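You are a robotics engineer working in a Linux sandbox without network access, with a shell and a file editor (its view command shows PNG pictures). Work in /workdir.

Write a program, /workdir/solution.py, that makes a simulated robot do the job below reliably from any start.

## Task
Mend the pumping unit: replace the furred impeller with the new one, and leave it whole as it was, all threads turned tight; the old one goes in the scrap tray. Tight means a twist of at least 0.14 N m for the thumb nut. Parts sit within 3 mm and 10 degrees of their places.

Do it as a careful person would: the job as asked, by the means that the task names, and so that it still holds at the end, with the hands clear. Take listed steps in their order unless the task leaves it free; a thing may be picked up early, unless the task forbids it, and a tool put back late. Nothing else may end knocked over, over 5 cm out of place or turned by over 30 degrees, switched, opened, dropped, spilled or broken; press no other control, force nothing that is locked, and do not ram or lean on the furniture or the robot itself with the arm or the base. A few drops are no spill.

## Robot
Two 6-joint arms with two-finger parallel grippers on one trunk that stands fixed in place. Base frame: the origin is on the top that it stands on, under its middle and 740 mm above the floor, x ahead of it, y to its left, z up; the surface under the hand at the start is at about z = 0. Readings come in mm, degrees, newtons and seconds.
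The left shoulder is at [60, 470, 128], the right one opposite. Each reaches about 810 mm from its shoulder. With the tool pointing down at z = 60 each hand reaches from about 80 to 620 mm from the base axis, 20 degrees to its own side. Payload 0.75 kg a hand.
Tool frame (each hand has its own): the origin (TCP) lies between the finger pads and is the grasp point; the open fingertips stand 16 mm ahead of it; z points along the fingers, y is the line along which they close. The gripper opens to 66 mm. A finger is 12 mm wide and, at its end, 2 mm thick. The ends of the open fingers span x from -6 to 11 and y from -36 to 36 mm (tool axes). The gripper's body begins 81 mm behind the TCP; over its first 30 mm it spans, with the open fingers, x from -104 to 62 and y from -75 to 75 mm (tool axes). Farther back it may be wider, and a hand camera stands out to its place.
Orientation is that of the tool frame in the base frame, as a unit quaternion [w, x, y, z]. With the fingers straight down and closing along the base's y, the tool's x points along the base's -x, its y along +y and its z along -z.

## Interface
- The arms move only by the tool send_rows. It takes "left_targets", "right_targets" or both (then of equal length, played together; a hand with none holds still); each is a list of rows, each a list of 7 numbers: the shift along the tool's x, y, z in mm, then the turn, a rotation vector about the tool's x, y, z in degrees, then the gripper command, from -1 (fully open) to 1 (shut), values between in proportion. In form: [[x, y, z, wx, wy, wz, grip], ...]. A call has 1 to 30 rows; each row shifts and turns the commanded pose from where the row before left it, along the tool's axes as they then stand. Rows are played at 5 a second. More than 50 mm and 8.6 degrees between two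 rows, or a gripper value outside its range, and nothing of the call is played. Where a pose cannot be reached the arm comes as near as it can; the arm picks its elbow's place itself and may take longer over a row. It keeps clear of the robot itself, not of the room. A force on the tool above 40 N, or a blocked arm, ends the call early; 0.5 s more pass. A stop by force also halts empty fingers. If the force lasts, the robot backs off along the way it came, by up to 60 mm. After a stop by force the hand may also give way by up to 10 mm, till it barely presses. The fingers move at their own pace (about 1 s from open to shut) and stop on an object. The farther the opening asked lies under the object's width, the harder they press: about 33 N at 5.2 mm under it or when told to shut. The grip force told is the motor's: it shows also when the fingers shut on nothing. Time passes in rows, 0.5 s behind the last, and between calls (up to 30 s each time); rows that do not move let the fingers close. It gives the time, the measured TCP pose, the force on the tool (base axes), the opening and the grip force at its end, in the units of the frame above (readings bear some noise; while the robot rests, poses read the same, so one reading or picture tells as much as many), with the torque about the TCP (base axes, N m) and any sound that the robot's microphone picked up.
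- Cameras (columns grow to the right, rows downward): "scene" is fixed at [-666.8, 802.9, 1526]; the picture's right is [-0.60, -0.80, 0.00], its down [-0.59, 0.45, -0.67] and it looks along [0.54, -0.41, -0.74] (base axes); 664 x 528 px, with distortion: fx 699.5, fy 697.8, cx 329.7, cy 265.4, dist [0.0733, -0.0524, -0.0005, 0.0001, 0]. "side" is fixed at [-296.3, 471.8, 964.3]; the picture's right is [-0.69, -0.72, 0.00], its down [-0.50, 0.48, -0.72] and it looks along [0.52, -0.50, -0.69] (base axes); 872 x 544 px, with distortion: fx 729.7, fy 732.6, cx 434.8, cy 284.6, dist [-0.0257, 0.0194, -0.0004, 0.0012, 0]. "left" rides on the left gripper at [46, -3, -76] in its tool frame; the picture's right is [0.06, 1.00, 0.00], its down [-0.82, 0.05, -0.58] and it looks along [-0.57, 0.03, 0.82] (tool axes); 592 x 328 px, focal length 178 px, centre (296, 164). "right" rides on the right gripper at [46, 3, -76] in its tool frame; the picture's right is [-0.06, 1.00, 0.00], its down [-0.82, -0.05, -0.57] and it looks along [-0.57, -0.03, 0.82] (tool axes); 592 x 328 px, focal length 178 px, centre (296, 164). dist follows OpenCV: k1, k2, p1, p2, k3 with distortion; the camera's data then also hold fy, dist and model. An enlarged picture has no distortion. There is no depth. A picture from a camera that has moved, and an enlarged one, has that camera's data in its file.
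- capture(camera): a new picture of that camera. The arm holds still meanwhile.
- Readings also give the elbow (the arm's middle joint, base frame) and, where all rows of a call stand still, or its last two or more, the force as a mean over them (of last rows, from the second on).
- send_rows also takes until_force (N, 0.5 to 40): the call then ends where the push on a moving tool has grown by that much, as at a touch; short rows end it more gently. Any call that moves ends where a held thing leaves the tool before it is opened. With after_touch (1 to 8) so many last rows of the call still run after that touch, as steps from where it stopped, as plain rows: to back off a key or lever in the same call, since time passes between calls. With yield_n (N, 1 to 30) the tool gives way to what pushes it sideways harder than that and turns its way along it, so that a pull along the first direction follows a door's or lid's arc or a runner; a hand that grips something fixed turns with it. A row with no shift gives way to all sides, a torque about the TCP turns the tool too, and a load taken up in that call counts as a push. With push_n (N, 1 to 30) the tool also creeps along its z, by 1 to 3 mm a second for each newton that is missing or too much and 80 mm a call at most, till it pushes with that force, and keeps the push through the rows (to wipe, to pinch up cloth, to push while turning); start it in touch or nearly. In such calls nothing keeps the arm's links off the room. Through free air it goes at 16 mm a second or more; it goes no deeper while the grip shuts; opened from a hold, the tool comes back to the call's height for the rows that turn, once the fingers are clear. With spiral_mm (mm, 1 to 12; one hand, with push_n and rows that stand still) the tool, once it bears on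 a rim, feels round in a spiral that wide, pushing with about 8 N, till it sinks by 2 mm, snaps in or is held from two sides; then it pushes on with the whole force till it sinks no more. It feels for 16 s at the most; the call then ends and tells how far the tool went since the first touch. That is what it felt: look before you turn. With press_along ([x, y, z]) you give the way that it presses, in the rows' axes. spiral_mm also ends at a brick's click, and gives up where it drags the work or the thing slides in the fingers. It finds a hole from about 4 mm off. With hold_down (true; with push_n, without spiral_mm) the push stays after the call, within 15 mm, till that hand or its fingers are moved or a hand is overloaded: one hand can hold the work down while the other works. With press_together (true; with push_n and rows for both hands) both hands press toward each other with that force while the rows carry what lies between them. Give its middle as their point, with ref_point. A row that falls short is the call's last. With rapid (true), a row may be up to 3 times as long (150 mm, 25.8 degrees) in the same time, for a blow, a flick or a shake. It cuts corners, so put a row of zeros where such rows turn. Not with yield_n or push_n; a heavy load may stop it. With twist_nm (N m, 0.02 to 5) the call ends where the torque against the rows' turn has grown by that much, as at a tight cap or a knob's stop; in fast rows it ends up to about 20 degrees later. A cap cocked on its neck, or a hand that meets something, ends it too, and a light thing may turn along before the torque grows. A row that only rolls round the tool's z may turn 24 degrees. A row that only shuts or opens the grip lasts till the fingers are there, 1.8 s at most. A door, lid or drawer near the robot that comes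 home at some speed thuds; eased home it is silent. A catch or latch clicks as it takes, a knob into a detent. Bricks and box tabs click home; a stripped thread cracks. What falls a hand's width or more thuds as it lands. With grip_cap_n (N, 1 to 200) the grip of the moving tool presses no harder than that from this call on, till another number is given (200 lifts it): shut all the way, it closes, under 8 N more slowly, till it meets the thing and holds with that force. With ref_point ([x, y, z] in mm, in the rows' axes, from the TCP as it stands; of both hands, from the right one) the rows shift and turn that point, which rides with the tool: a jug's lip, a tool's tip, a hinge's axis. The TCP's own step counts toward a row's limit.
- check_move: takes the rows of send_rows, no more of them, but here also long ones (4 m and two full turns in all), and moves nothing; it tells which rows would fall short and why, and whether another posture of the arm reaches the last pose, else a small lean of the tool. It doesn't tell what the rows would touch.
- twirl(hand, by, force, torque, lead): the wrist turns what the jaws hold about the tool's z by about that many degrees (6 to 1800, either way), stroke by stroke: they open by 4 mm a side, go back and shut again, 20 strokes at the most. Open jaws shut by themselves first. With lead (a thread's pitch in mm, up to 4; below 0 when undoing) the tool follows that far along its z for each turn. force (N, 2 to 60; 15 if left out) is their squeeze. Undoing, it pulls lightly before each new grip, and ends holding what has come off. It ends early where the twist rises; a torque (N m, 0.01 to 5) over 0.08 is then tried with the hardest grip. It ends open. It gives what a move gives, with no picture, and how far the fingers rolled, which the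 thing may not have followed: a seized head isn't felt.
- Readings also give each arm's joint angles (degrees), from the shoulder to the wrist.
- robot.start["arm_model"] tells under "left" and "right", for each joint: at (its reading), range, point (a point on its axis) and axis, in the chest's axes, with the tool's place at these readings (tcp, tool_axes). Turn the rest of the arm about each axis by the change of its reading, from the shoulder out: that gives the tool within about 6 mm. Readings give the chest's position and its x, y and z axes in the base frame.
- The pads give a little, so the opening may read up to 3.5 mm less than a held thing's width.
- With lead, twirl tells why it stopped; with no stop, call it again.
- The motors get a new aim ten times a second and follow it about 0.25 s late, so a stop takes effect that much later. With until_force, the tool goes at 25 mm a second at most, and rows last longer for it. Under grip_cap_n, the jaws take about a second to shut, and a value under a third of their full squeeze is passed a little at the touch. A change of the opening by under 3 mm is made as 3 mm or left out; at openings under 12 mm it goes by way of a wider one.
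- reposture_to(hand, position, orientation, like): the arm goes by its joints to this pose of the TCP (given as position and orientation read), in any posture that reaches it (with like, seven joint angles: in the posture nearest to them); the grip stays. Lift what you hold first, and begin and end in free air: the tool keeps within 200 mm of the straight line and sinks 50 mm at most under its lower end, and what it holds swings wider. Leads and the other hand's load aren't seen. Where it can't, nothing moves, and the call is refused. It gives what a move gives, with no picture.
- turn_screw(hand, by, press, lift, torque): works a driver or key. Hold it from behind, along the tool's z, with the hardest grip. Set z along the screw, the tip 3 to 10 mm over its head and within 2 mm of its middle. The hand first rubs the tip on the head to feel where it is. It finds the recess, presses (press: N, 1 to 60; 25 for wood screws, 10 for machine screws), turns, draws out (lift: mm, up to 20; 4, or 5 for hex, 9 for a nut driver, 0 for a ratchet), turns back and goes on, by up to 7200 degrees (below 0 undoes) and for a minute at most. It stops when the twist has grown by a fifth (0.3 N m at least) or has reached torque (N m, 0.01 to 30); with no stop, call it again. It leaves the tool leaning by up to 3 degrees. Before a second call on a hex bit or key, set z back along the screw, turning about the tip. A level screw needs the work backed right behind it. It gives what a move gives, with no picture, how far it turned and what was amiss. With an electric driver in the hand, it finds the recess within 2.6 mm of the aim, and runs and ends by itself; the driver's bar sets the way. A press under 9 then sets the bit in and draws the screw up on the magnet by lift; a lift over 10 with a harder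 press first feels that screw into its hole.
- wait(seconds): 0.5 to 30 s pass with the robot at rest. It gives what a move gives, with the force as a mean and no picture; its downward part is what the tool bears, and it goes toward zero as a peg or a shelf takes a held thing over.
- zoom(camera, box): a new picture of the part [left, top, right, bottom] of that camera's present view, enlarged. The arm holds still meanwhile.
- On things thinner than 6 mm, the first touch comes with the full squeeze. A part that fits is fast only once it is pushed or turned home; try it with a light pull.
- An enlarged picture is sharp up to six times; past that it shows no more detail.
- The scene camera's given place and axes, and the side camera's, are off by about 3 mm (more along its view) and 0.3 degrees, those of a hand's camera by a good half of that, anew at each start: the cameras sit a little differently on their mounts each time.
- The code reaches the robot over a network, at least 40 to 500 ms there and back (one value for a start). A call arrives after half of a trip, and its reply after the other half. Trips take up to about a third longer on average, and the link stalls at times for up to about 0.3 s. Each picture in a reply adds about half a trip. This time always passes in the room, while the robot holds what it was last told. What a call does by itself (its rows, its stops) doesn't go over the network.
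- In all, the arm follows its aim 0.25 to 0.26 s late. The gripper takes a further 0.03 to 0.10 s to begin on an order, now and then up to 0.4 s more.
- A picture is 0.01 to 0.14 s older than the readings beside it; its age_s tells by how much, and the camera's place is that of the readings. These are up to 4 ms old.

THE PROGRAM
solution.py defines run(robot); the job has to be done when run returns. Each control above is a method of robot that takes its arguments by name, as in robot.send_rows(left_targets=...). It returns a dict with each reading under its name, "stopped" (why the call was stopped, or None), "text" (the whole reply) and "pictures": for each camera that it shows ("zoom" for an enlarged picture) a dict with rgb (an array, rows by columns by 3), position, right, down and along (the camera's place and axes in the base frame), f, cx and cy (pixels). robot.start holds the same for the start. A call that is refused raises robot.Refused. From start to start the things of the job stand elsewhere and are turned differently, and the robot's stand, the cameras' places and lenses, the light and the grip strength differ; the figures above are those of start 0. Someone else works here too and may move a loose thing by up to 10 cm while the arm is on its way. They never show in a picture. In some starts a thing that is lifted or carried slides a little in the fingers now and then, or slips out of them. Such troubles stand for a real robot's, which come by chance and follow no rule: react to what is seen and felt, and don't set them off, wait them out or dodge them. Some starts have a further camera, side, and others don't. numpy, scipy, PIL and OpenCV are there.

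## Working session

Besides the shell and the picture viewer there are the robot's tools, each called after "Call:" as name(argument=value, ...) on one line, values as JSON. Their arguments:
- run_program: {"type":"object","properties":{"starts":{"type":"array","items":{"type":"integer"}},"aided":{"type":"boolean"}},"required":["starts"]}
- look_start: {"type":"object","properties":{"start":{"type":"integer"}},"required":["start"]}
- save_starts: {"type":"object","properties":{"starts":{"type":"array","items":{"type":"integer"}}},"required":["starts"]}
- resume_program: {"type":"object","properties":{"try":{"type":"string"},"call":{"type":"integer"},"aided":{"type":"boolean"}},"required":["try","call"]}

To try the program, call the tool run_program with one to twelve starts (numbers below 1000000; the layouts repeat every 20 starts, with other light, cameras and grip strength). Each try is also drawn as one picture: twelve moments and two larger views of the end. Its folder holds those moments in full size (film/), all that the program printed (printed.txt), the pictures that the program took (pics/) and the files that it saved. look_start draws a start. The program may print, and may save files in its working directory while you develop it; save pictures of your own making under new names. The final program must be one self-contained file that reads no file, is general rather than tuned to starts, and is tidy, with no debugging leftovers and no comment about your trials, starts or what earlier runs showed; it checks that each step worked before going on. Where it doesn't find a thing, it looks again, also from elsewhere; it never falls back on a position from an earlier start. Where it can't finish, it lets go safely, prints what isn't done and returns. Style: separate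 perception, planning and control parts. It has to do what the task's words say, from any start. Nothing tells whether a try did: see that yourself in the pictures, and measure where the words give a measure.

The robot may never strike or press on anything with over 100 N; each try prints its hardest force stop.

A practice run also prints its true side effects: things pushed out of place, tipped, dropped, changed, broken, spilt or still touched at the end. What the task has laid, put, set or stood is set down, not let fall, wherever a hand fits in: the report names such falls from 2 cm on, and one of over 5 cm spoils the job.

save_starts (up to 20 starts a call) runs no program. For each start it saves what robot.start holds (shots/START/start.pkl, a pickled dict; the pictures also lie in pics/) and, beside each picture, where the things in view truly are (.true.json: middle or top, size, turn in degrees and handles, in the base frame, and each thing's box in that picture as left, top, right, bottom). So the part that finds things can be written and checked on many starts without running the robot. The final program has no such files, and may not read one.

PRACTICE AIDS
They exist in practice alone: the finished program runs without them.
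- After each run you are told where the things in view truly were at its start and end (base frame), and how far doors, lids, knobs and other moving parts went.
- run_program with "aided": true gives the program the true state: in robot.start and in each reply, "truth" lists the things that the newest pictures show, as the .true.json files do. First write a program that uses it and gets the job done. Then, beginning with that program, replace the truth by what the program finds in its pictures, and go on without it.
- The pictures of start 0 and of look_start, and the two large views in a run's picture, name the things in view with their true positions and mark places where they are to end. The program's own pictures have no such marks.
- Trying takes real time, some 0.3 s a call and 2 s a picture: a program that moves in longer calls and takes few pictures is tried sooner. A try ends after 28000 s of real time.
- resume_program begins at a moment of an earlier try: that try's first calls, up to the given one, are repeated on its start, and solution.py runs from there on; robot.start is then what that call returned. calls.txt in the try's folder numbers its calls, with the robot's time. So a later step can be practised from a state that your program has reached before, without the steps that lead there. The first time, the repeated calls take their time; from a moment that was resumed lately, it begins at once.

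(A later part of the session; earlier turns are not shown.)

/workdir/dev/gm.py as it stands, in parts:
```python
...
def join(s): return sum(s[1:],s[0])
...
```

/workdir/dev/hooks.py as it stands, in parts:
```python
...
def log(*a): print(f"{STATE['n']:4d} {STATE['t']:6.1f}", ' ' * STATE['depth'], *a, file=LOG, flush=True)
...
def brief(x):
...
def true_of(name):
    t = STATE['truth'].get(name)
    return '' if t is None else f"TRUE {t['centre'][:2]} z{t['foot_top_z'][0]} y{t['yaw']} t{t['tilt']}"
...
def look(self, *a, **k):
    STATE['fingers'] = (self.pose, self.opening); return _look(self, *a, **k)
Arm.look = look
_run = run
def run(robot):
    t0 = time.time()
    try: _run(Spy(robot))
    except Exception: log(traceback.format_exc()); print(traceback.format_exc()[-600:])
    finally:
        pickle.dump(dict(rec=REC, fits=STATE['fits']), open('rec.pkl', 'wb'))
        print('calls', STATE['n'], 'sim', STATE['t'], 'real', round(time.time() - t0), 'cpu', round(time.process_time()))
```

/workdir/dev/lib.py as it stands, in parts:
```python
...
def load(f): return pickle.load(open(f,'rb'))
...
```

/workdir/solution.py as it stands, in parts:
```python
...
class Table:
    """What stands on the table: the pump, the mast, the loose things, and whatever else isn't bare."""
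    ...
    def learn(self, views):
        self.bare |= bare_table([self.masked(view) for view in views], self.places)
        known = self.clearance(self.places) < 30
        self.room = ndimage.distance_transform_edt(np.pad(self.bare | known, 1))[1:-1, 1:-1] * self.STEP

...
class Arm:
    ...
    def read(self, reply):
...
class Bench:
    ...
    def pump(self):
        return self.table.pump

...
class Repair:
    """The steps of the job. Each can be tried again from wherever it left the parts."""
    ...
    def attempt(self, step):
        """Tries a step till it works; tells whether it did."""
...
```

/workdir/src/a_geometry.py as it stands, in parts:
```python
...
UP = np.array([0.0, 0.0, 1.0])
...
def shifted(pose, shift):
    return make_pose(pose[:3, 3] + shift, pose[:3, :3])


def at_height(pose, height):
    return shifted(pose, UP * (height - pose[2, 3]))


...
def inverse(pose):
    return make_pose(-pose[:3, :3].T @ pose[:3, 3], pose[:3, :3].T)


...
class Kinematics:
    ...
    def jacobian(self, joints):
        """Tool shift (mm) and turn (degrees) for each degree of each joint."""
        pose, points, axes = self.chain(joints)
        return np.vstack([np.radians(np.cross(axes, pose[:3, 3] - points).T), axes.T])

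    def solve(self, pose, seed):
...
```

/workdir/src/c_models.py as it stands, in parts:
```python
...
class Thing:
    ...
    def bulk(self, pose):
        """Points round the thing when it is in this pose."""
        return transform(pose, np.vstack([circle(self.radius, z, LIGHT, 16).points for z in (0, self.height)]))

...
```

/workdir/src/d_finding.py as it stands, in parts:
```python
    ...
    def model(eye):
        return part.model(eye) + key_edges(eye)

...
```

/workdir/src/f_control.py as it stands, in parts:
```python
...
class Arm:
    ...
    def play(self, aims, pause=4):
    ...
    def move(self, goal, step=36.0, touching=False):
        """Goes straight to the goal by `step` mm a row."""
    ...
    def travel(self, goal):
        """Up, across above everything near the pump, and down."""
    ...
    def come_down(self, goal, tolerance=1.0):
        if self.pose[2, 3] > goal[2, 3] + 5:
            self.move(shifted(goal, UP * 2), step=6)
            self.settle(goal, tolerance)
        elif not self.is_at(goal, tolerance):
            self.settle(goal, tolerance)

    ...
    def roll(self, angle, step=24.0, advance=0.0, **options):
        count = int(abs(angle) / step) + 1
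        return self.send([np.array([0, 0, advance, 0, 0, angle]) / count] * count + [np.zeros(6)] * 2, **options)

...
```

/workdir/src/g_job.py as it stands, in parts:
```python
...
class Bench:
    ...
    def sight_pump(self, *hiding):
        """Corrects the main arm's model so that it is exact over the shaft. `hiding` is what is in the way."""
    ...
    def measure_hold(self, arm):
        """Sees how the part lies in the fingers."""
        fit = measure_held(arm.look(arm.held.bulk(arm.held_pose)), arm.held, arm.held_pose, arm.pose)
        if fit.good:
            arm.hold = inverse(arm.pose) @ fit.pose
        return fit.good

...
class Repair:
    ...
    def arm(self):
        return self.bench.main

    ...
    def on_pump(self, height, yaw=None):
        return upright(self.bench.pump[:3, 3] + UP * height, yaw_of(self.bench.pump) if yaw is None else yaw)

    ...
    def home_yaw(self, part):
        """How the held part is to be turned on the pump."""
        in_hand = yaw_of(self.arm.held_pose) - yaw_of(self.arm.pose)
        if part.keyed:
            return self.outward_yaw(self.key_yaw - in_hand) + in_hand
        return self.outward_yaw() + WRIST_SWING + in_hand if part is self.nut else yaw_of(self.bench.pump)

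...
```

View /workdir/pics/m.png

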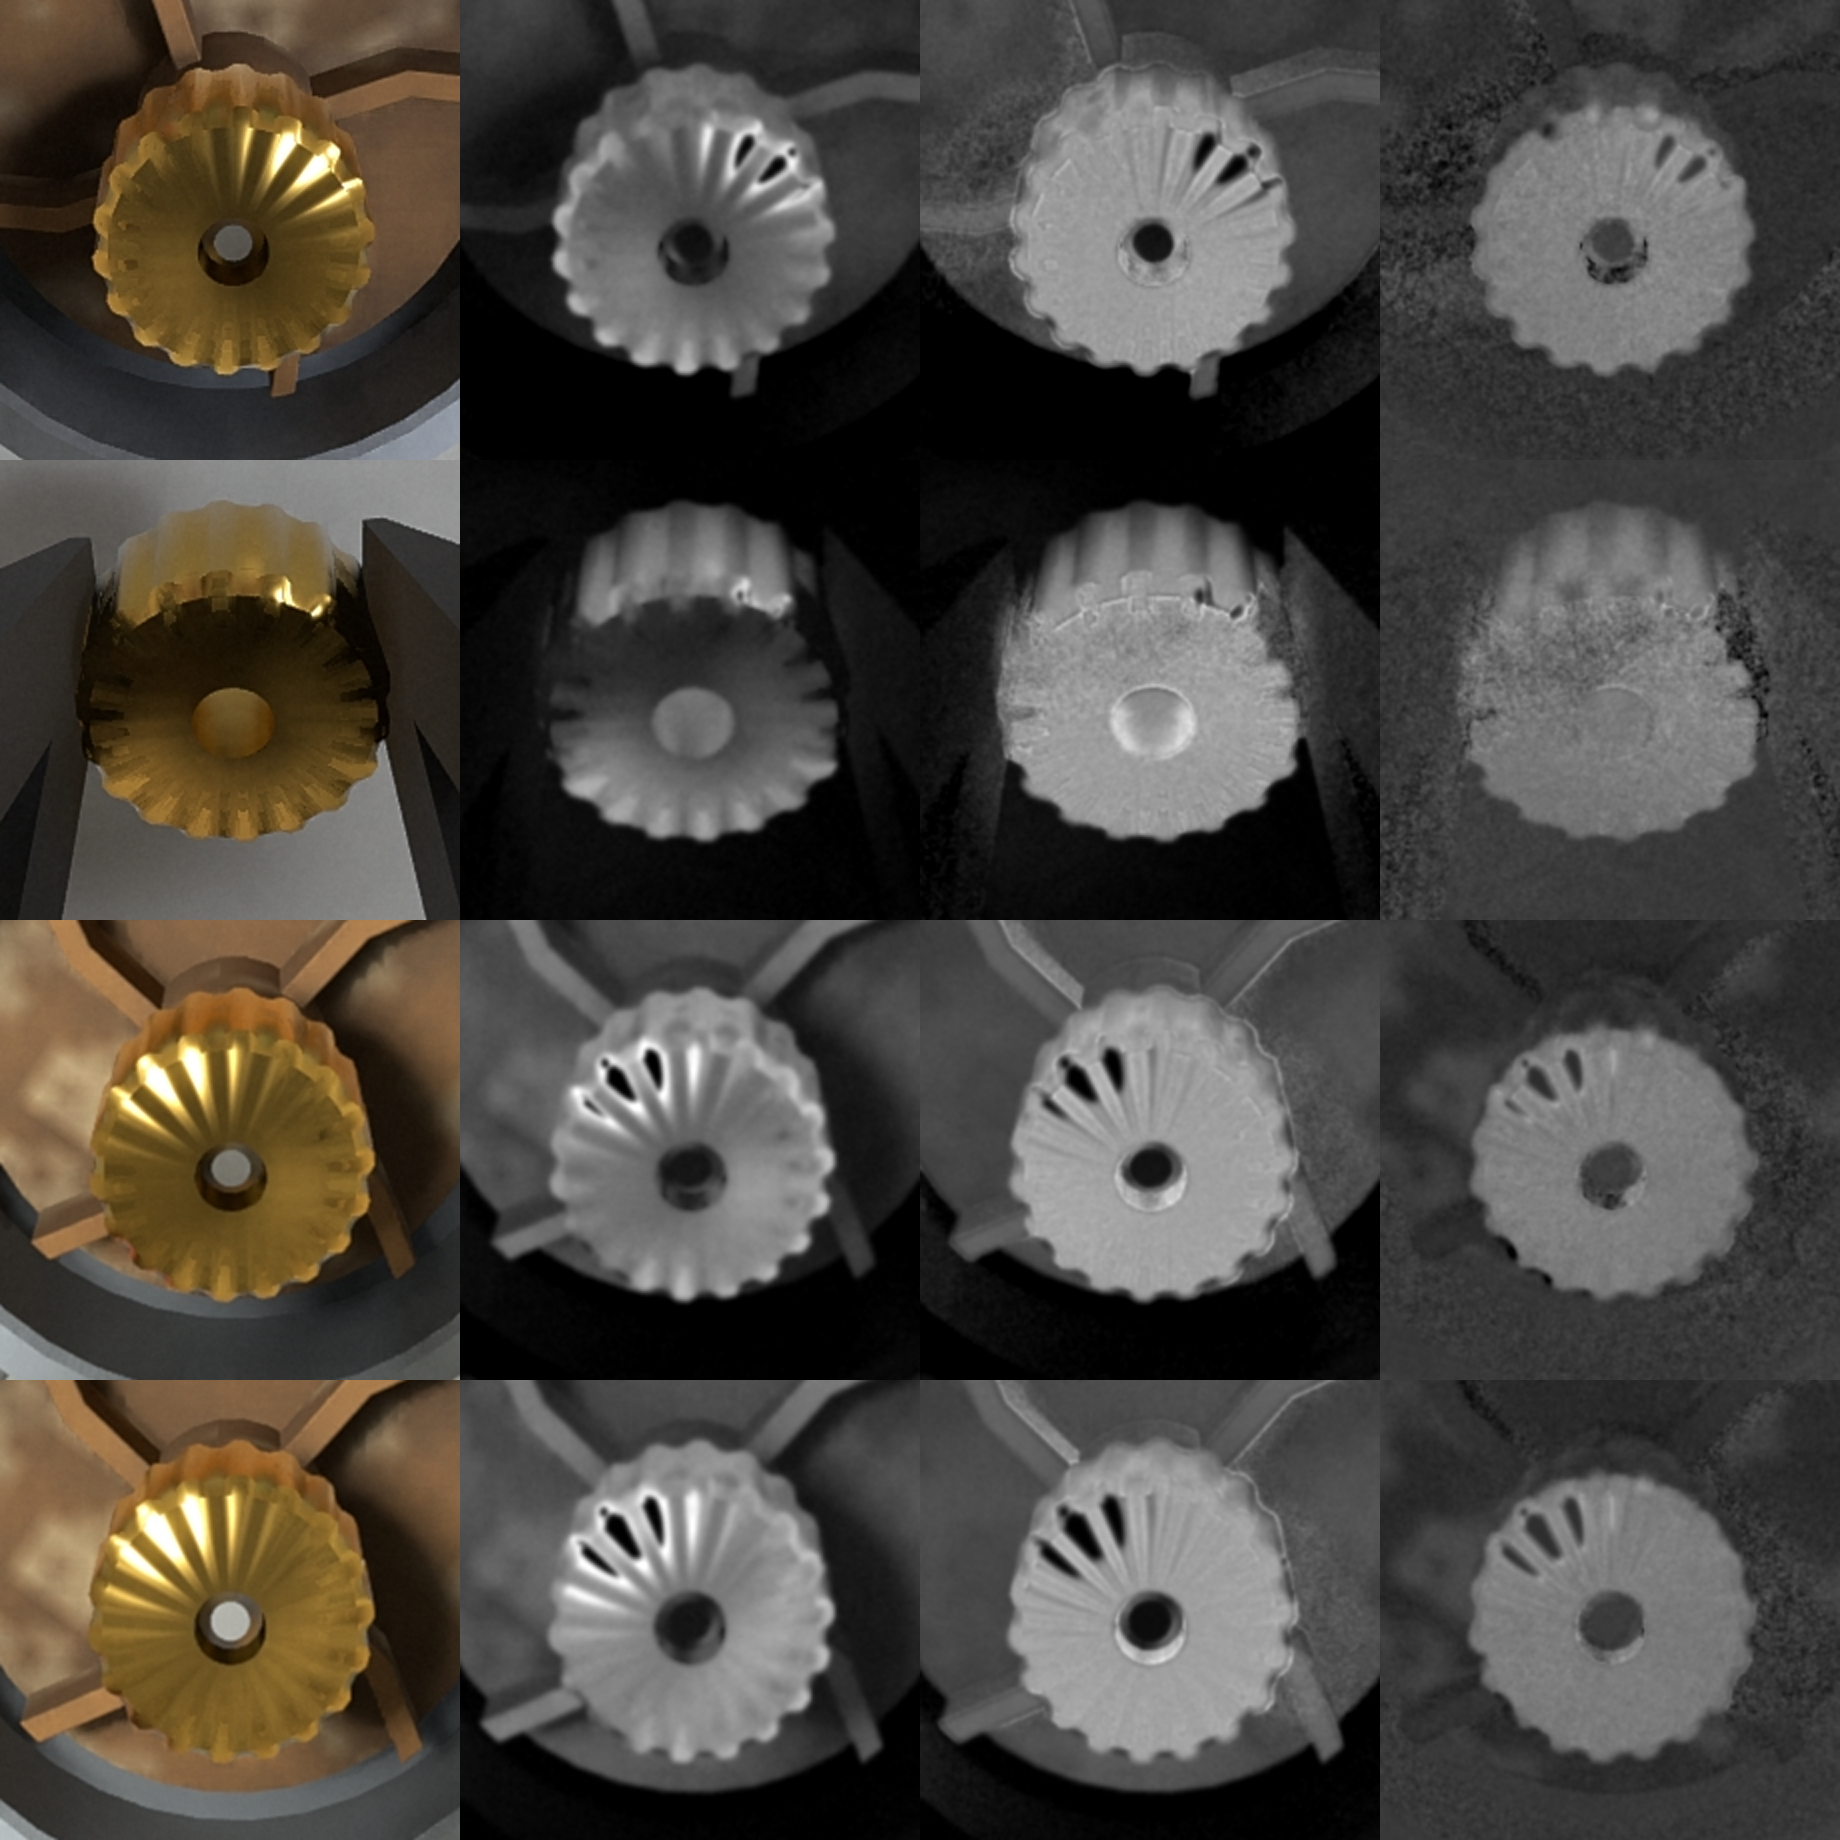

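```bash
cd /workdir && cat > dev/t16.py <<'E'
from lib import *
d=load('/workdir/runs/033_start0/rec.pkl')
seen=set()
for name,k,r in d['rec']:
    for t in r.get('truth',[]):
        key=(t['name'],round(t['centre'][2]/3))
        if key not in seen:
            seen.add(key); print({a:b for a,b in t.items() if a not in('box',)})
E
cd dev && python3 t16.py | cut -c1-260; ./L 033_start0 1 400 "hover\|grip \|shut\|move\|settle\|roll" | grep '\*' | cut -c1-170
```

```text
{'name': 'new impeller', 'centre': [332.0, -177.0, 11.0], 'size': [52.0, 52.0, 21.0], 'yaw': -7.0, 'tilt': 0, 'foot_top_z': [0.0, 21.0]}
{'name': 'inlet cover', 'centre': [250.0, 0.0, 166.0], 'size': [72.0, 70.0, 24.0], 'yaw': -90.0, 'tilt': 0, 'foot_top_z': [154.0, 178.0]}
{'name': 'strainer', 'centre': [250.0, 0.0, 168.0], 'size': [86.0, 86.0, 68.0], 'yaw': -90.0, 'tilt': 0, 'foot_top_z': [134.0, 202.0]}
 6 8.0 * find_pump -> <247.2 -5.1 4.6 y-0.4 t0.3> TRUE [250.0, 0.0] z134.0 y-90.0 t0
 8 13.4 * find_pump -> <256.0 5.0 -3.8 y0.5 t0.4> TRUE [250.0, 0.0] z134.0 y-90.0 t0
 10 16.2 * find_pump -> <250.0 -6.0 1.1 y-0.4 t0.4> TRUE [250.0, 0.0] z134.0 y-90.0 t0
 12 18.8 * find_pump -> <250.4 -6.3 1.4 y-0.2 t0.3> TRUE [250.0, 0.0] z134.0 y-90.0 t0
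 16 30.5 * find_pump -> <264.6 10.9 -1.4 y-1.0 t2.3> TRUE [250.0, 0.0] z134.0 y-90.0 t0
 18 33.4 * find_pump -> <249.9 -8.5 1.8 y-0.4 t0.2> TRUE [250.0, 0.0] z134.0 y-90.0 t0
 20 35.9 * find_pump -> <250.5 -7.5 0.7 y-0.4 t0.2> TRUE [250.0, 0.0] z134.0 y-90.0 t0
 23 40.2 * measure_on_table scrap tray <289.0 -316.0 0.0 y-0.0 t0.0> -> <282.1 -318.2 4.3 y-79.6 t0.1> 1.00/107 TRUE [282.0, -312.0] z0.0 y-79.0 t0
 26 44.0 * measure_on_table new impeller <331.5 -182.0 0.0 y-0.0 t0.0> -> <332.5 -183.4 2.2 y-7.3 t0.2> 0.82/154 TRUE [332.0, -177.0] z0.0 y-7.0 t0
 29 48.6 * measure . <250.5 -6.9 0.0 y-0.4 t0.0> -> <250.2 -7.4 0.0 y-0.2 t0.4> 0.85/46 TRUE [250.0, 0.0] z134.0 y-90.0 t0
 30 48.6 * measure_on_pump strainer <250.5 -6.9 134.0 y-0.4 t0.0> -> <249.8 -7.6 134.8 y-0.4 t0.4> 0.94/66 TRUE [250.0, 0.0] z134.0 y-90.0 t0
 50 84.6 * measure_held strainer <160.5 -177.8 36.7 y-0.4 t0.1> -> <160.0 -179.2 36.9 y-0.4 t0.9> 0.98/49 TRUE [159.0, -172.0] z35.0 y-92.0 t0
 60 102.1 * measure . <250.5 -6.9 0.0 y-0.4 t0.0> -> <250.5 -7.9 0.4 y-0.3 t0.3> 0.88/65 TRUE [164.0, -167.0] z0.0 y-91.0 t0
 61 102.1 * measure_on_pump inlet cover <250.5 -6.9 154.0 y-0.4 t0.0> -> <250.3 -6.7 154.3 y-0.4 t0.5> 0.88/106 TRUE [250.0, 0.0] z154.0 y-90.0 t0
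 79 135.4 * measure_held inlet cover <120.6 -70.3 36.5 y-90.2 t0.6> -> <120.6 -70.5 37.1 y-90.2 t0.7> 0.93/85 TRUE [119.0, -63.0] z36.0 y180.0 t1
 89 155.2 * measure . <250.5 -6.9 0.0 y-0.4 t0.0> -> <250.1 -7.4 0.3 y-0.5 t0.3> 0.86/159 TRUE [164.0, -167.0] z0.0 y-91.0 t0
 90 155.2 * measure_on_pump thumb nut <250.5 -6.9 162.4 y-0.4 t0.0> -> <250.4 -7.0 164.0 y-0.4 t0.1> 0.56/36 TRUE [250.0, 0.0] z163.0 y-90.0 t0
 148 276.4 * measure_held thumb nut <391.1 -97.3 36.5 y149.2 t0.8> -> <392.2 -95.7 36.9 y149.2 t3.0> 0.70/26 TRUE [391.0, -88.0] z35.0 y169.0 t1
 158 294.2 * measure . <250.5 -6.9 0.0 y-0.4 t0.0> -> <250.2 -7.7 -0.3 y-0.5 t0.3> 0.83/134 TRUE [164.0, -167.0] z0.0 y-91.0 t0
 159 294.2 * measure_on_pump furred impeller <250.5 -6.9 142.0 y-0.4 t0.0> -> <250.4 -6.9 142.7 y-0.3 t1.2> 0.72/127 TRUE [250.0, 0.0] z142.0 y-90.0 t
 187 340.1 * measure_on_table scrap tray <255.0 -316.0 0.0 y-79.6 t0.0> -> <280.5 -319.3 4.2 y-79.5 t0.1> 1.00/50 TRUE [282.0, -312.0] z0.0 y-79.0 t0
 190 345.5 * measure_held furred impeller <280.2 -316.7 38.2 y0.2 t0.3> -> <280.6 -316.7 39.3 y0.3 t1.1> 0.70/83 TRUE [279.0, -309.0] z36.0 y-89.0 t0
 199 359.8 * measure_on_table scrap tray <289.0 -316.0 0.0 y-79.5 t0.0> -> <281.4 -319.2 3.6 y-79.5 t0.2> 0.99/107 TRUE [283.0, -312.0] z0.0 y-79.0 t0
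 202 362.3 * measure_on_table furred impeller <279.5 -318.5 0.0 y-0.2 t0.0> -> <279.8 -317.2 6.7 y-0.2 t0.3> 0.82/155 TRUE [280.0, -310.0] z4.0 y-90.0
 205 365.2 * measure_on_table new impeller <331.5 -182.0 0.0 y-7.3 t0.0> -> <331.5 -184.6 1.9 y-7.3 t0.1> 0.78/147 TRUE [332.0, -177.0] z0.0 y-7.0 t0
 208 369.9 * measure_part new impeller <331.5 -184.6 0.0 y-7.3 t0.0> -> <334.0 -184.2 2.0 y-7.3 t0.1> 0.86/76 TRUE [332.0, -177.0] z0.0 y-7.0 t0
 218 387.4 * measure_held new impeller <249.4 -6.5 178.6 y-0.5 t0.4> -> <249.3 -6.7 179.3 y-1.6 t0.1> 0.62/75 TRUE [249.0, 1.0] z178.0 y0.0 t0
 219 387.4 * measure . <250.5 -6.9 0.0 y-0.4 t0.0> -> <250.7 -8.0 0.2 y-0.5 t0.3> 0.85/147 TRUE [164.0, -167.0] z0.0 y-91.0 t0
 232 409.5 * measure_held new impeller <250.6 -7.4 181.6 y-0.5 t0.0> -> <250.6 -7.4 181.8 y-1.0 t0.6> 0.58/69 TRUE [250.0, 0.0] z180.0 y1.0 t1
 233 409.5 * measure . <250.5 -6.9 0.0 y-0.4 t0.0> -> <250.3 -8.3 0.1 y-0.5 t0.4> 0.89/151 TRUE [164.0, -167.0] z0.0 y-91.0 t0
 238 420.4 * measure_held new impeller <250.9 -6.4 178.1 y-0.0 t0.4> -> <250.9 -6.4 178.3 y0.5 t0.6> 0.68/80 TRUE [251.0, 1.0] z176.0 y2.0 t1
 239 420.4 * measure . <250.5 -6.9 0.0 y-0.4 t0.0> -> <250.2 -7.9 -0.3 y-0.4 t0.4> 0.85/147 TRUE [164.0, -167.0] z0.0 y-91.0 t0
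 248 437.0 * measure_held new impeller <250.3 -5.9 178.8 y0.1 t0.2> -> <250.3 -6.0 178.7 y0.1 t0.7> 0.64/76 TRUE [250.0, 1.0] z176.0 y2.0 t1
 249 437.0 * measure . <250.5 -6.9 0.0 y-0.4 t0.0> -> <250.2 -7.3 0.5 y-0.5 t0.3> 0.84/146 TRUE [164.0, -167.0] z0.0 y-91.0 t0
 262 459.2 * measure_held new impeller <250.3 -7.1 181.7 y-0.3 t0.1> -> <250.3 -7.1 181.9 y-0.3 t0.4> 0.63/74 TRUE [250.0, 0.0] z180.0 y1.0 t0
 263 459.2 * measure . <250.5 -6.9 0.0 y-0.4 t0.0> -> <250.0 -8.4 -0.1 y-0.4 t0.4> 0.87/149 TRUE [164.0, -167.0] z0.0 y-91.0 t0
 270 472.9 * measure_held new impeller <250.4 -6.5 178.7 y-0.4 t0.2> -> <250.4 -6.6 178.6 y-0.6 t0.3> 0.66/78 TRUE [250.0, 0.0] z177.0 y1.0 t1
 271 472.9 * measure . <250.5 -6.9 0.0 y-0.4 t0.0> -> <250.4 -7.0 -0.1 y-0.5 t0.3> 0.84/145 TRUE [164.0, -167.0] z0.0 y-91.0 t0
 276 484.0 * measure_held new impeller <250.1 -7.8 182.4 y0.1 t0.1> -> <250.1 -7.8 182.4 y0.1 t0.1> 0.60/71 TRUE [250.0, 0.0] z181.0 y2.0 t1
 277 484.0 * measure . <250.5 -6.9 0.0 y-0.4 t0.0> -> <250.1 -8.4 0.1 y-0.4 t0.4> 0.85/147 TRUE [164.0, -167.0] z0.0 y-91.0 t0
 284 497.9 * measure_held new impeller <250.7 -5.9 180.5 y-0.2 t0.1> -> <250.6 -6.0 180.6 y-0.2 t0.1> 0.63/74 TRUE [250.0, 1.0] z179.0 y1.0 t1
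 285 497.9 * measure . <250.5 -6.9 0.0 y-0.4 t0.0> -> <250.1 -7.6 -0.3 y-0.4 t0.3> 0.86/148 TRUE [164.0, -167.0] z0.0 y-91.0 t0
 294 517.2 * measure_held new impeller <284.3 -176.9 37.6 y14.8 t0.3> -> <284.4 -177.0 36.5 y16.6 t3.8> 0.65/77 TRUE [283.0, -170.0] z34.0 y17.0 t1
 303 531.5 * measure_on_table new impeller <286.0 -175.5 0.0 y14.9 t0.0> -> <282.3 -173.0 1.5 y15.4 t0.3> 0.72/135 TRUE [283.0, -166.0] z0.0 y15.0 t0
 306 536.2 * measure_part new impeller <282.3 -173.0 0.0 y15.4 t0.0> -> <284.0 -173.1 1.8 y15.4 t0.2> 0.80/74 TRUE [283.0, -166.0] z0.0 y15.0 t0
 315 552.1 * measure_held new impeller <250.1 -6.6 179.1 y-0.2 t0.1> -> <250.2 -6.7 180.0 y-2.7 t0.5> 0.61/72 TRUE [250.0, 0.0] z178.0 y-1.0 t0
 316 552.1 * measure . <250.5 -6.9 0.0 y-0.4 t0.0> -> <250.1 -7.4 0.2 y-0.4 t0.3> 0.87/151 TRUE [164.0, -167.0] z0.0 y-91.0 t0
 325 568.7 * measure_held new impeller <250.3 -6.7 181.7 y-0.2 t0.1> -> <250.3 -6.7 181.9 y0.1 t0.5> 0.58/70 TRUE [250.0, 0.0] z180.0 y2.0 t0
 326 568.7 * measure . <250.5 -6.9 0.0 y-0.4 t0.0> -> <250.0 -8.0 0.1 y-0.5 t0.4> 0.84/147 TRUE [164.0, -167.0] z0.0 y-91.0 t0
 336 586.9 * measure_held new impeller <249.3 -6.3 180.2 y-0.3 t0.3> -> <249.3 -6.3 180.2 y0.2 t0.9> 0.67/80 TRUE [249.0, 1.0] z178.0 y1.0 t1
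 337 586.9 * measure . <250.5 -6.9 0.0 y-0.4 t0.0> -> <250.2 -7.8 -0.0 y-0.4 t0.3> 0.84/147 TRUE [164.0, -167.0] z0.0 y-91.0 t0
 348 606.5 * measure_held new impeller <251.3 -6.2 174.6 y-0.2 t0.3> -> <251.2 -6.2 174.5 y-0.8 t0.2> 0.59/71 TRUE [251.0, 1.0] z173.0 y1.0 t0
 349 606.5 * measure . <250.5 -6.9 0.0 y-0.4 t0.0> -> <250.5 -7.8 -0.0 y-0.4 t0.4> 0.85/146 TRUE [164.0, -167.0] z0.0 y-91.0 t0
 359 624.6 * measure_held new impeller <250.8 -6.8 181.7 y-0.3 t0.3> -> <250.8 -6.8 181.7 y-0.3 t0.2> 0.61/73 TRUE [251.0, 0.0] z180.0 y1.0 t0
 360 624.6 * measure . <250.5 -6.9 0.0 y-0.4 t0.0> -> <249.7 -7.9 -0.2 y-0.4 t0.4> 0.86/149 TRUE [164.0, -167.0] z0.0 y-91.0 t0
 366 637.0 * measure_held new impeller <249.8 -5.2 179.4 y-0.6 t0.2> -> <249.8 -5.3 179.5 y-0.6 t0.3> 0.58/70 TRUE [249.0, 2.0] z178.0 y1.0 t0
 367 637.0 * measure . <250.5 -6.9 0.0 y-0.4 t0.0> -> <250.3 -7.6 0.3 y-0.5 t0.3> 0.87/148 TRUE [164.0, -167.0] z0.0 y-91.0 t0
 375 652.3 * measure_held new impeller <251.4 -7.3 181.1 y-0.2 t0.2> -> <251.4 -7.3 181.1 y-0.2 t0.1> 0.63/76 TRUE [251.0, 0.0] z179.0 y1.0 t1
 376 652.3 * measure . <250.5 -6.9 0.0 y-0.4 t0.0> -> <249.9 -7.7 -0.0 y-0.4 t0.3> 0.86/149 TRUE [164.0, -167.0] z0.0 y-91.0 t0
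 383 665.8 * measure_held new impeller <252.8 -7.2 179.8 y-0.0 t0.1> -> <252.7 -7.2 179.8 y-0.2 t0.3> 0.62/74 TRUE [252.0, 0.0] z178.0 y1.0 t1
 384 665.8 * measure . <250.5 -6.9 0.0 y-0.4 t0.0> -> <250.6 -7.9 0.2 y-0.4 t0.4> 0.87/150 TRUE [164.0, -167.0] z0.0 y-91.0 t0
 393 684.9 * measure_held new impeller <285.7 -177.1 34.3 y14.9 t0.6> -> <285.7 -177.3 33.4 y16.2 t4.0> 0.61/73 TRUE [285.0, -170.0] z32.0 y17.0 t0Traceback (most recent call last):
  File "/workdir/dev/t16.py", line 6, in <module>
    key=(t['name'],round(t['centre'][2]/3))
                         ~^^^^^^^^^^
KeyError: 'centre'
```

```bash
cd /workdir && dev/L 033_start0 158 184 | cut -c1-160; dev/L 033_start0 218 248; cat > dev/t16.py <<'E'
from lib import *
d=load('/workdir/runs/033_start0/rec.pkl')
for n in list(range(166,181))+list(range(226,231)):
    name,k,r=d['rec'][n]
    print(n,name,r['t'],np.array(r['right_position']),np.array(r.get('right_mean force',r['right_contact_force'])),np.array(r['right_ft_torque']),r['right_opening'])
E
cd dev; python3 t16.py; head -5 ../runs/033_start0/calls.txt; ls ../runs/033_start0
```

```text
 158 294.2 * measure . <250.5 -6.9 0.0 y-0.4 t0.0> -> <250.2 -7.7 -0.3 y-0.5 t0.3> 0.83/134 TRUE [164.0, -167.0] z0.0 y-91.0 t0
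 159 294.2 * measure_on_pump furred impeller <250.5 -6.9 142.0 y-0.4 t0.0> -> <250.4 -6.9 142.7 y-0.3 t1.2> 0.72/127 TRUE [250.0, 0.0] z142.0 y-90.0 t
 159 294.2 hover right furred impeller <252.6 -4.7 171.3 y44.7 t0.0>
 161 298.3 move r err [-1.1 -0.9 -1.2 0.2 0.2 -0. ] at <251.5 -5.6 198.9 y44.7 t0.2> F[ 4.8 13.5 3.1] tw 0.03 o 30.0 q6 25 
 161 298.3 grip right furred impeller <252.6 -4.7 171.3 y44.7 t0.0>
 162 300.8 move r err [ 0.4 -0.2 1.6 0.3 -0.1 -0.1] at <253.0 -4.9 174.9 y44.6 t0.3> F[ 6.6 17.1 4.2] tw 0.01 o 30.0 q6 25 
 169 310.9 settle r err [-0.3 0.2 0.6 0.3 -0.1 -0.1] at <252.3 -4.5 171.9 y44.6 t0.3> F[3.4 9.8 4.2] tw -0.05 o 30.0 q6 25 
 171 313.4 shut r 200 at <253.2 -4.9 172.0 y44.5 t0.3> F[2.5 7.2 3.6] tw -0.03 o 17.0 q6 25 
 172 315.8 move r err [-0.2 -0.3 -7.6 -0.3 0.1 0. ] at <253.0 -5.2 172.4 y44.5 t0.0> F[ -4.5 -11.7 -15.3] tw -0.01 o 17.0 q6 25 
 182 332.4 strain r err [-0.1 -0.2 8.6 1.8 -0.8 -0. ] at <253.1 -5.1 197.6 y44.5 t2.3> F[-1.1 -1.4 -9.8] tw -0.04 o 17.0 q6 25 True
 183 334.4 move r err [ -0.1 -0.6 -12.6 -1.4 0.7 -0.1] at <253.1 -5.6 198.4 y44.4 t1.2> F[ -6.4 -15.3 -7.6] tw -0.02 o 17.0 q6 25 
 183 334.4 find scrap tray right
 183 334.4 look_for right scrap tray [ 282.1 -318.2 0. ]
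 184 336.4 move r err [ 0.9 1.2 -1.6 -0.5 0.1 0.1] at <254.1 -4.4 243.4 y44.5 t0.7> F[ -6.5 -16.4 -8. ] tw 0.04 o 17.0 q6 25 
 218 387.4 * measure_held new impeller <249.4 -6.5 178.6 y-0.5 t0.4> -> <249.3 -6.7 179.3 y-1.6 t0.1> 0.62/75 TRUE [249.0, 1.0] z178.0 y0.0 t0
 219 387.4 * measure . <250.5 -6.9 0.0 y-0.4 t0.0> -> <250.7 -8.0 0.2 y-0.5 t0.3> 0.85/147 TRUE [164.0, -167.0] z0.0 y-91.0 t0
 220 390.0 move r err [-1.8 -0.2 -0.6 -0.1 0.2 0.3] at <250.9 -4.5 204.6 y45.2 t0.8> F[ 5.8 17.3 5.5] tw -0.02 o 17.0 q6 24 
 228 401.5 settle r err [ 0.5 -1. -0.1 -0. 0.6 0.4] at <253.1 -5.2 203.2 y45.4 t0.5> F[-3.2 -9.7 -6.6] tw 0.01 o 17.0 q6 24 
 229 405.1 move r err [ 0.4 -0.1 8.1 0.8 -0. 0.2] at <253.0 -4.3 189.4 y45.2 t1.5> F[ 5.2 13. 9.2] tw 0.05 o 17.0 q6 24 
 230 407.6 move r err [-0.2 -0.4 -2.3 0.1 0.3 0.3] at <252.4 -4.7 206.9 y45.3 t0.8> F[ -5.5 -16.3 -6.9] tw 0.01 o 17.0 q6 24 
 231 409.5 move r err [ 0.1 -0.6 0.6 0. 0. -0.2] at <252.7 -4.8 209.9 y44.8 t1.0> F[ -5.7 -16.3 -7.3] tw 0.04 o 17.0 q6 25 
 232 409.5 * measure_held new impeller <250.6 -7.4 181.6 y-0.5 t0.0> -> <250.6 -7.4 181.8 y-1.0 t0.6> 0.58/69 TRUE [250.0, 0.0] z180.0 y1.0 t1
 233 409.5 * measure . <250.5 -6.9 0.0 y-0.4 t0.0> -> <250.3 -8.3 0.1 y-0.5 t0.4> 0.89/151 TRUE [164.0, -167.0] z0.0 y-91.0 t0
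 234 412.0 move r err [-0.1 0.2 -1.1 -0.4 -0. -0.4] at <252.6 -3.8 204.0 y45.2 t1.0> F[-2.5 -7.8 -2.2] tw -0.03 o 17.0 q6 24 
 235 415.9 move r err [ 0. -0. 7.9 0.7 -0.2 0.2] at <252.7 -4.0 189.0 y45.7 t1.2> F[ 5. 14.9 9.3] tw -0.01 o 17.0 q6 24 
 236 418.6 move r err [ 0.6 0.6 -1.2 -0.3 0.1 0.1] at <253.2 -3.3 207.8 y45.7 t0.9> F[ -6.6 -16.5 -7.4] tw 0.03 o 17.0 q6 24 
 237 420.4 move r err [ 0.4 0.6 -2.9 -0.4 -0.2 0.2] at <253.0 -3.3 206.2 y45.8 t1.2> F[4. 9.3 0.3] tw 0.03 o 17.0 q6 24 
 238 420.4 * measure_held new impeller <250.9 -6.4 178.1 y-0.0 t0.4> -> <250.9 -6.4 178.3 y0.5 t0.6> 0.68/80 TRUE [251.0, 1.0] z176.0 y2.0 t1
 239 420.4 * measure . <250.5 -6.9 0.0 y-0.4 t0.0> -> <250.2 -7.9 -0.3 y-0.4 t0.4> 0.85/147 TRUE [164.0, -167.0] z0.0 y-91.0 t0
 240 423.0 move r err [-0.2 -0. 1.1 0.2 -0. -0.1] at <253.6 -3.9 206.1 y47.9 t0.7> F[ 3.8 10.9 2.1] tw -0.05 o 17.0 q6 21 
 244 428.8 settle r err [-0.2 -0.3 1.3 0.1 0. -0.2] at <253.6 -4.2 204.2 y47.9 t0.7> F[ -4.3 -11.1 -6.7] tw -0.03 o 17.0 q6 21 
 245 432.6 move r err [-1.4 -0.3 8.2 1. -0.4 0. ] at <252.4 -4.2 189.1 y48.1 t1.4> F[ 4.9 14.7 9.3] tw -0.04 o 17.0 q6 21 
 246 435.1 move r err [-0.6 0.5 -1. -0.2 0. -0. ] at <253.2 -3.5 207.9 y48.0 t0.7> F[ -6.3 -16.7 -7.6] tw -0.03 o 17.0 q6 21 
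 247 437.0 move r err [-0.1 1. -2.2 -0.1 0.2 0.4] at <252.7 -3.0 206.8 y45.4 t0.5> F[ 4.8 13.9 4.9] tw 0.01 o 17.0 q6 24 
 248 437.0 * measure_held new impeller <250.3 -5.9 178.8 y0.1 t0.2> -> <250.3 -6.0 178.7 y0.1 t0.7> 0.64/76 TRUE [250.0, 1.0] z176.0 y2.0 t1
166 send_rows 306.6 [249.4   9.7 168.6] [-2.08 -4.96 -2.29] [ 0.11 -0.17 -0.02] 30.0
167 send_rows 308.0 [249.4   9.6 168.7] [-1.46 -3.35 -1.82] [ 0.15 -0.15  0.01] 30.0
168 send_rows 309.5 [249.4   9.5 168.7] [1.44 4.57 1.92] [-0.12  0.03  0.01] 30.0
169 send_rows 310.9 [249.5   9.7 167.8] [3.41 9.83 4.17] [-0.16  0.01 -0.06] 30.0
170 send_rows 312.1 [250.4   9.3 167.9] [2.76 7.88 4.21] [-0.23  0.   -0.03] 17.0
171 send_rows 313.4 [250.4   9.3 167.9] [2.55 7.19 3.62] [-0.23  0.04 -0.04] 17.0
172 send_rows 315.8 [250.2   9.  168.3] [ -4.48 -11.7  -15.29] [ 0.37 -0.22  0.  ] 17.0
173 send_rows 317.5 [250.2   9.1 168.3] [ -4.46 -10.88 -14.42] [ 0.34 -0.11  0.  ] 17.0
174 send_rows 319.1 [250.2   9.1 168.3] [ 2.1   6.89 -2.34] [-0.27 -0.01 -0.03] 17.0
175 send_rows 320.8 [250.2   9.1 168.3] [ 0.27  2.14 -6.59] [-0.2   0.04 -0.03] 17.0
176 send_rows 322.4 [250.2   9.6 168.4] [ 3.78 12.08  1.02] [-0.43  0.   -0.02] 17.0
177 send_rows 324.1 [250.    9.5 168.7] [ 1.93  7.72 -8.12] [-0.21 -0.03 -0.03] 17.0
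178 send_rows 325.7 [250.    9.5 168.9] [ 2.79  9.92 -7.36] [-0.19  0.07 -0.02] 17.0
179 send_rows 327.4 [250.2   9.6 171.5] [ -3.24  -7.33 -16.22] [ 0.18 -0.05  0.  ] 17.0
180 send_rows 329.0 [250.3   9.4 174.8] [ 3.06  9.25 -7.16] [-0.31  0.04  0.03] 17.0
226 send_rows 398.6 [250.1  10.7 198.5] [2.31 6.61 1.65] [-0.24 -0.01  0.  ] 17.0
227 send_rows 400.0 [250.9   9.4 194.5] [ 3.46 10.27  3.73] [-0.02 -0.01 -0.03] 17.0
228 send_rows 401.5 [250.7   8.9 199.3] [-3.24 -9.71 -6.59] [ 0.15 -0.08  0.02] 17.0
229 send_rows 405.1 [250.6   9.8 185.6] [ 5.19 13.02  9.2 ] [-0.24  0.18  0.04] 17.0
230 send_rows 407.6 [250.    9.5 203.1] [ -5.53 -16.29  -6.9 ] [ 0.2  -0.02  0.02] 17.0
1 2.0 s send_rows
2 4.3 s send_rows
3 6.1 s send_rows
4 8.0 s send_rows
5 8.1 s capture
calls.txt
film
film.png
log.txt
pics
printed.txt
rec.pkl
solution.py
```

```bash
cd /workdir && python3 - <<'E'
s=open('dev/hooks.py').read()
s=s.replace("_run = run\n",'''SNAPS = {}
def snapshot(rep, label):
    b = rep.bench
    if b.table is None: return
    arms = {a.side: {**{k: copy.deepcopy(v) for k, v in vars(a).items() if isinstance(v, (np.ndarray, float, int))}, 'model': dict(vars(a.model)), 'held': a.held and a.held.name} for a in b.arms}
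    SNAPS[STATE['n']] = dict(label=label, arms=arms, things={t.name: (copy.deepcopy(t.pose), t.lost) for t in b.things}, key_yaw=rep.key_yaw, main=b.main.side, table=(b.table.pump.copy(), np.packbits(b.table.bare)))
for _n in ('remove', 'scrap', 'refit', 'enter', 'press_home', 'screw_on', 'tighten', 'unscrew'):
    def _w(self, *a, _f=getattr(Repair, _n), _n=_n):
        snapshot(self, ' '.join([_n, *map(brief, a)])); return _f(self, *a)
    setattr(Repair, _n, _w)
def restore(robot, run, n):
    d = pickle.load(open(f'/workdir/runs/{run}/rec.pkl', 'rb')); start = d['rec'][0][2]; s = d['snaps'][n]
    robot.start = {**start, 'pictures': {c: {**p, 'rgb': cv2.imdecode(p['rgb'], 1)} for c, p in start['pictures'].items()}}
    REC[:] = [d['rec'][0]] + [None] * n; STATE['n'] = n
    rep = Repair(robot); b = rep.bench; named = {t.name: t for t in b.things}
    for name, (pose, lost) in s['things'].items(): named[name].pose, named[name].lost = pose, lost
    for a in b.arms:
        v = dict(s['arms'][a.side]); a.model = copy.copy(a.nominal); vars(a.model).update(v.pop('model')); a.held = named.get(v.pop('held')); vars(a).update(v)
    b.main, b.helper = sorted(b.arms, key=lambda a: a.side != s['main']); rep.key_yaw = s['key_yaw']
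    b.table = Table(s['table'][0], b.things); b.table.bare = np.unpackbits(s['table'][1])[:b.table.bare.size].reshape(b.table.bare.shape).astype(bool); b.table.learn([])
    log('resumed at', s['label']); return rep
def go_on(rep, first):
    steps = rep.steps()[first:]
    while steps and rep.attempt(steps[0][1]): steps.pop(0)
    rep.attempt(rep.withdraw); print('left:', [n for n, _ in steps])
_run = run
''').replace("fits=STATE['fits'])","fits=STATE['fits'], snaps=SNAPS)")
open('dev/hooks.py','w').write(s)
E
cat > dev/build.sh <<'E'
#!/bin/bash
cd /workdir; cat src/*.py > solution.py; [ "$1" = dev ] && cat dev/hooks.py $2 >> solution.py; python3 -m py_compile solution.py && wc -l solution.py
E
cat > dev/replay.py <<'E'
import sys,os,pickle,cv2
run=sys.argv[1]; d=pickle.load(open(f'/workdir/runs/{run}/rec.pkl','rb'))
os.makedirs('/tmp/rp',exist_ok=True); os.chdir('/tmp/rp'); sys.path.insert(0,'/workdir')
import solution as S
dec=lambda r:{**r,'pictures':{c:{**p,'rgb':cv2.imdecode(p['rgb'],1)} for c,p in r['pictures'].items()}}
class R:
    class Refused(Exception): pass
    start=dec(d['rec'][0][2]); n=0
    def __getattr__(s,name):
        def call(**k):
            R.n+=1
            assert R.n<=int(sys.argv[2]) and d['rec'][R.n][0]==name,(R.n,name)
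            return dec(d['rec'][R.n][2])
        return call
S.run(R())
print({n:s['label'] for n,s in S.SNAPS.items()})
d['snaps']=S.SNAPS; pickle.dump(d,open(f'/workdir/runs/{run}/rec.pkl','wb'))
E
dev/build.sh dev && time python3 dev/replay.py 033_start0 235 2>&1 | tail -4; sed -n '214,218p' runs/033_start0/calls.txt; dev/L 033_start0 208 218
```

```text
1752 solution.py
AssertionError: (236, 'send_rows')

calls 235 sim 415.9 real 15 cpu 13
{26: 'remove strainer', 55: 'remove inlet cover', 84: 'remove thumb nut', 90: 'unscrew', 153: 'scrap', 202: 'remove new impeller', 214: 'enter new impeller'}
214 380.2 s send_rows
215 382.9 s send_rows
216 385.5 s send_rows
217 387.4 s send_rows
218 387.5 s zoom
 208 369.9 * measure_part new impeller <331.5 -184.6 0.0 y-7.3 t0.0> -> <334.0 -184.2 2.0 y-7.3 t0.1> 0.86/76 TRUE [332.0, -177.0] z0.0 y-7.0 t0
 208 369.9 grip right new impeller <336.3 -182.4 31.3 y37.7 t0.0>
 209 372.6 move r err [-0. 0.8 0.8 0.2 0.1 -0.3] at <336.3 -181.6 34.2 y37.4 t0.2> F[1.6 1.4 3.6] tw -0.02 o 30.0 q6 11 
 211 375.5 settle r err [ 1. -0.3 -0.2 0.3 -0.5 -0.9] at <337.3 -182.7 31.1 y36.7 t0.6> F[3.9 4.5 0.8] tw 0.01 o 30.0 q6 12 
 213 377.9 shut r 200 at <337.2 -183.0 31.0 y36.9 t0.6> F[ 1.2 2.2 -0. ] tw -0.00 o 17.0 q6 12 
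 214 380.2 move r err [-0.2 -1.2 -2.3 -0.2 0.1 -0.2] at <337.0 -184.2 58.6 y36.6 t0.4> F[-0.3 -0.7 -6. ] tw -0.03 o 17.0 q6 12 
 214 380.2 enter new impeller
 215 382.9 move r err [-0.2 -0.2 -2.1 -0.3 0.2 0.2] at <336.8 -184.4 241.9 y36.9 t0.3> F[-1.6 -2. -5.2] tw 0.00 o 17.0 q6 11 
 216 385.5 move r err [ 0.8 3.5 2.5 -0.1 -0.7 0.1] at <253.7 -1.1 246.4 y44.0 t1.1> F[ -5.3 -15. -7.7] tw 0.01 o 17.0 q6 25 
 217 387.4 move r err [-1.3 0.4 -2.4 -0.1 -0.4 -0.3] at <251.6 -4.1 207.6 y43.6 t0.9> F[ 7. 18.4 5.9] tw 0.01 o 17.0 q6 26 
 218 387.4 * measure_held new impeller <249.4 -6.5 178.6 y-0.5 t0.4> -> <249.3 -6.7 179.3 y-1.6 t0.1> 0.62/75 TRUE [249.0, 1.0] z178.0 y0.0 t0
real	0m17.006s
user	0m12.538s
sys	0m0.568s
```

```bash
cd /workdir && cat > dev/x2.py <<'E'
def show(arm, part, tag):
    v = arm.look(part.bulk(arm.held_pose)); log(tag, 'held', brief(arm.held_pose), 'tool', brief(arm.pose), 'F', arm.force, true_of(part.name))
def _run(robot):
    rep = restore(robot, '033_start0', 214); b = rep.bench; arm = rep.arm; part = rep.new
    arm.travel(rep.on_pump(part.mouth + 8, rep.home_yaw(part)) @ inverse(arm.hold))
    b.measure_hold(arm); b.sight_pump(part.bulk(arm.held_pose))
    tool = rep.on_pump(0, rep.home_yaw(part)) @ inverse(arm.hold)
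    arm.move(shifted(tool, UP * (part.mouth + 4)), step=6)
    arm.come_down(shifted(tool, UP * (part.mouth + 2)), 0.5)
    arm.move(shifted(tool, UP * (part.entry - 6)), step=2, touching=True)
    show(arm, part, 'blocked')
    for a in (4, -8, 8, -4):
        arm.roll(a, step=2); show(arm, part, f'roll {a}')
    goal = shifted(tool, UP * 135)
    for i in range(14):
        height, slopes = arm.pose[2, 3], arm.model.jacobian(arm.joints)
        harder = 2 * np.degrees(slopes[2]) / 1000 * arm.LOADED_GIVE
        back = 0.6 * (arm.model.solve(at_height(goal, height), arm.joints) - arm.joints)
        arm.play([arm.aim - harder + back]); show(arm, part, f'push {i} lead {arm.aim - arm.joints}')
E
dev/build.sh dev dev/x2.py
```

```text
1771 solution.py
```

Call:
resume_program(try="033_start0", call=214, aided=true)

```text
start 0: the program ran to its end; ended at 432 s after 46 calls; force stops 0; side effects: cp impeller is still touched; picture: runs/034_start0/film.png
truly, at the start (base frame, mm): new impeller middle [332.0, -177.0, 11.0], turned -7.0 degrees; inlet cover middle [250.0, 0.0, 166.0], turned -90.0 degrees; strainer middle [250.0, 0.0, 168.0], turned -90.0 degrees; scrap top [282.0, -312.0, 4.0], turned -79.0 degrees; leaflet middle [431.0, 332.0, 133.0], turned -85.0 degrees; scrap tray middle [282.0, -312.0, 13.0], turned -79.0 degrees
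truly, at the end (base frame, mm): new impeller middle [250.0, 0.0, 155.0], turned 1.0 degrees; thumb nut middle [389.0, -93.0, 7.0], turned 169.0 degrees; inlet cover middle [118.0, -62.0, 12.0], turned 180.0 degrees; strainer middle [164.0, -167.0, 34.0], turned -91.0 degrees; furred impeller middle [280.0, -310.0, 15.0], turned -90.0 degrees; scrap top [283.0, -312.0, 4.0], turned -79.0 degrees; leaflet middle [431.0, 332.0, 133.0], turned -85.0 degrees; scrap tray middle [283.0, -312.0, 13.0], turned -79.0 degrees
calls 260 sim 431.5 real 63 cpu 2
```

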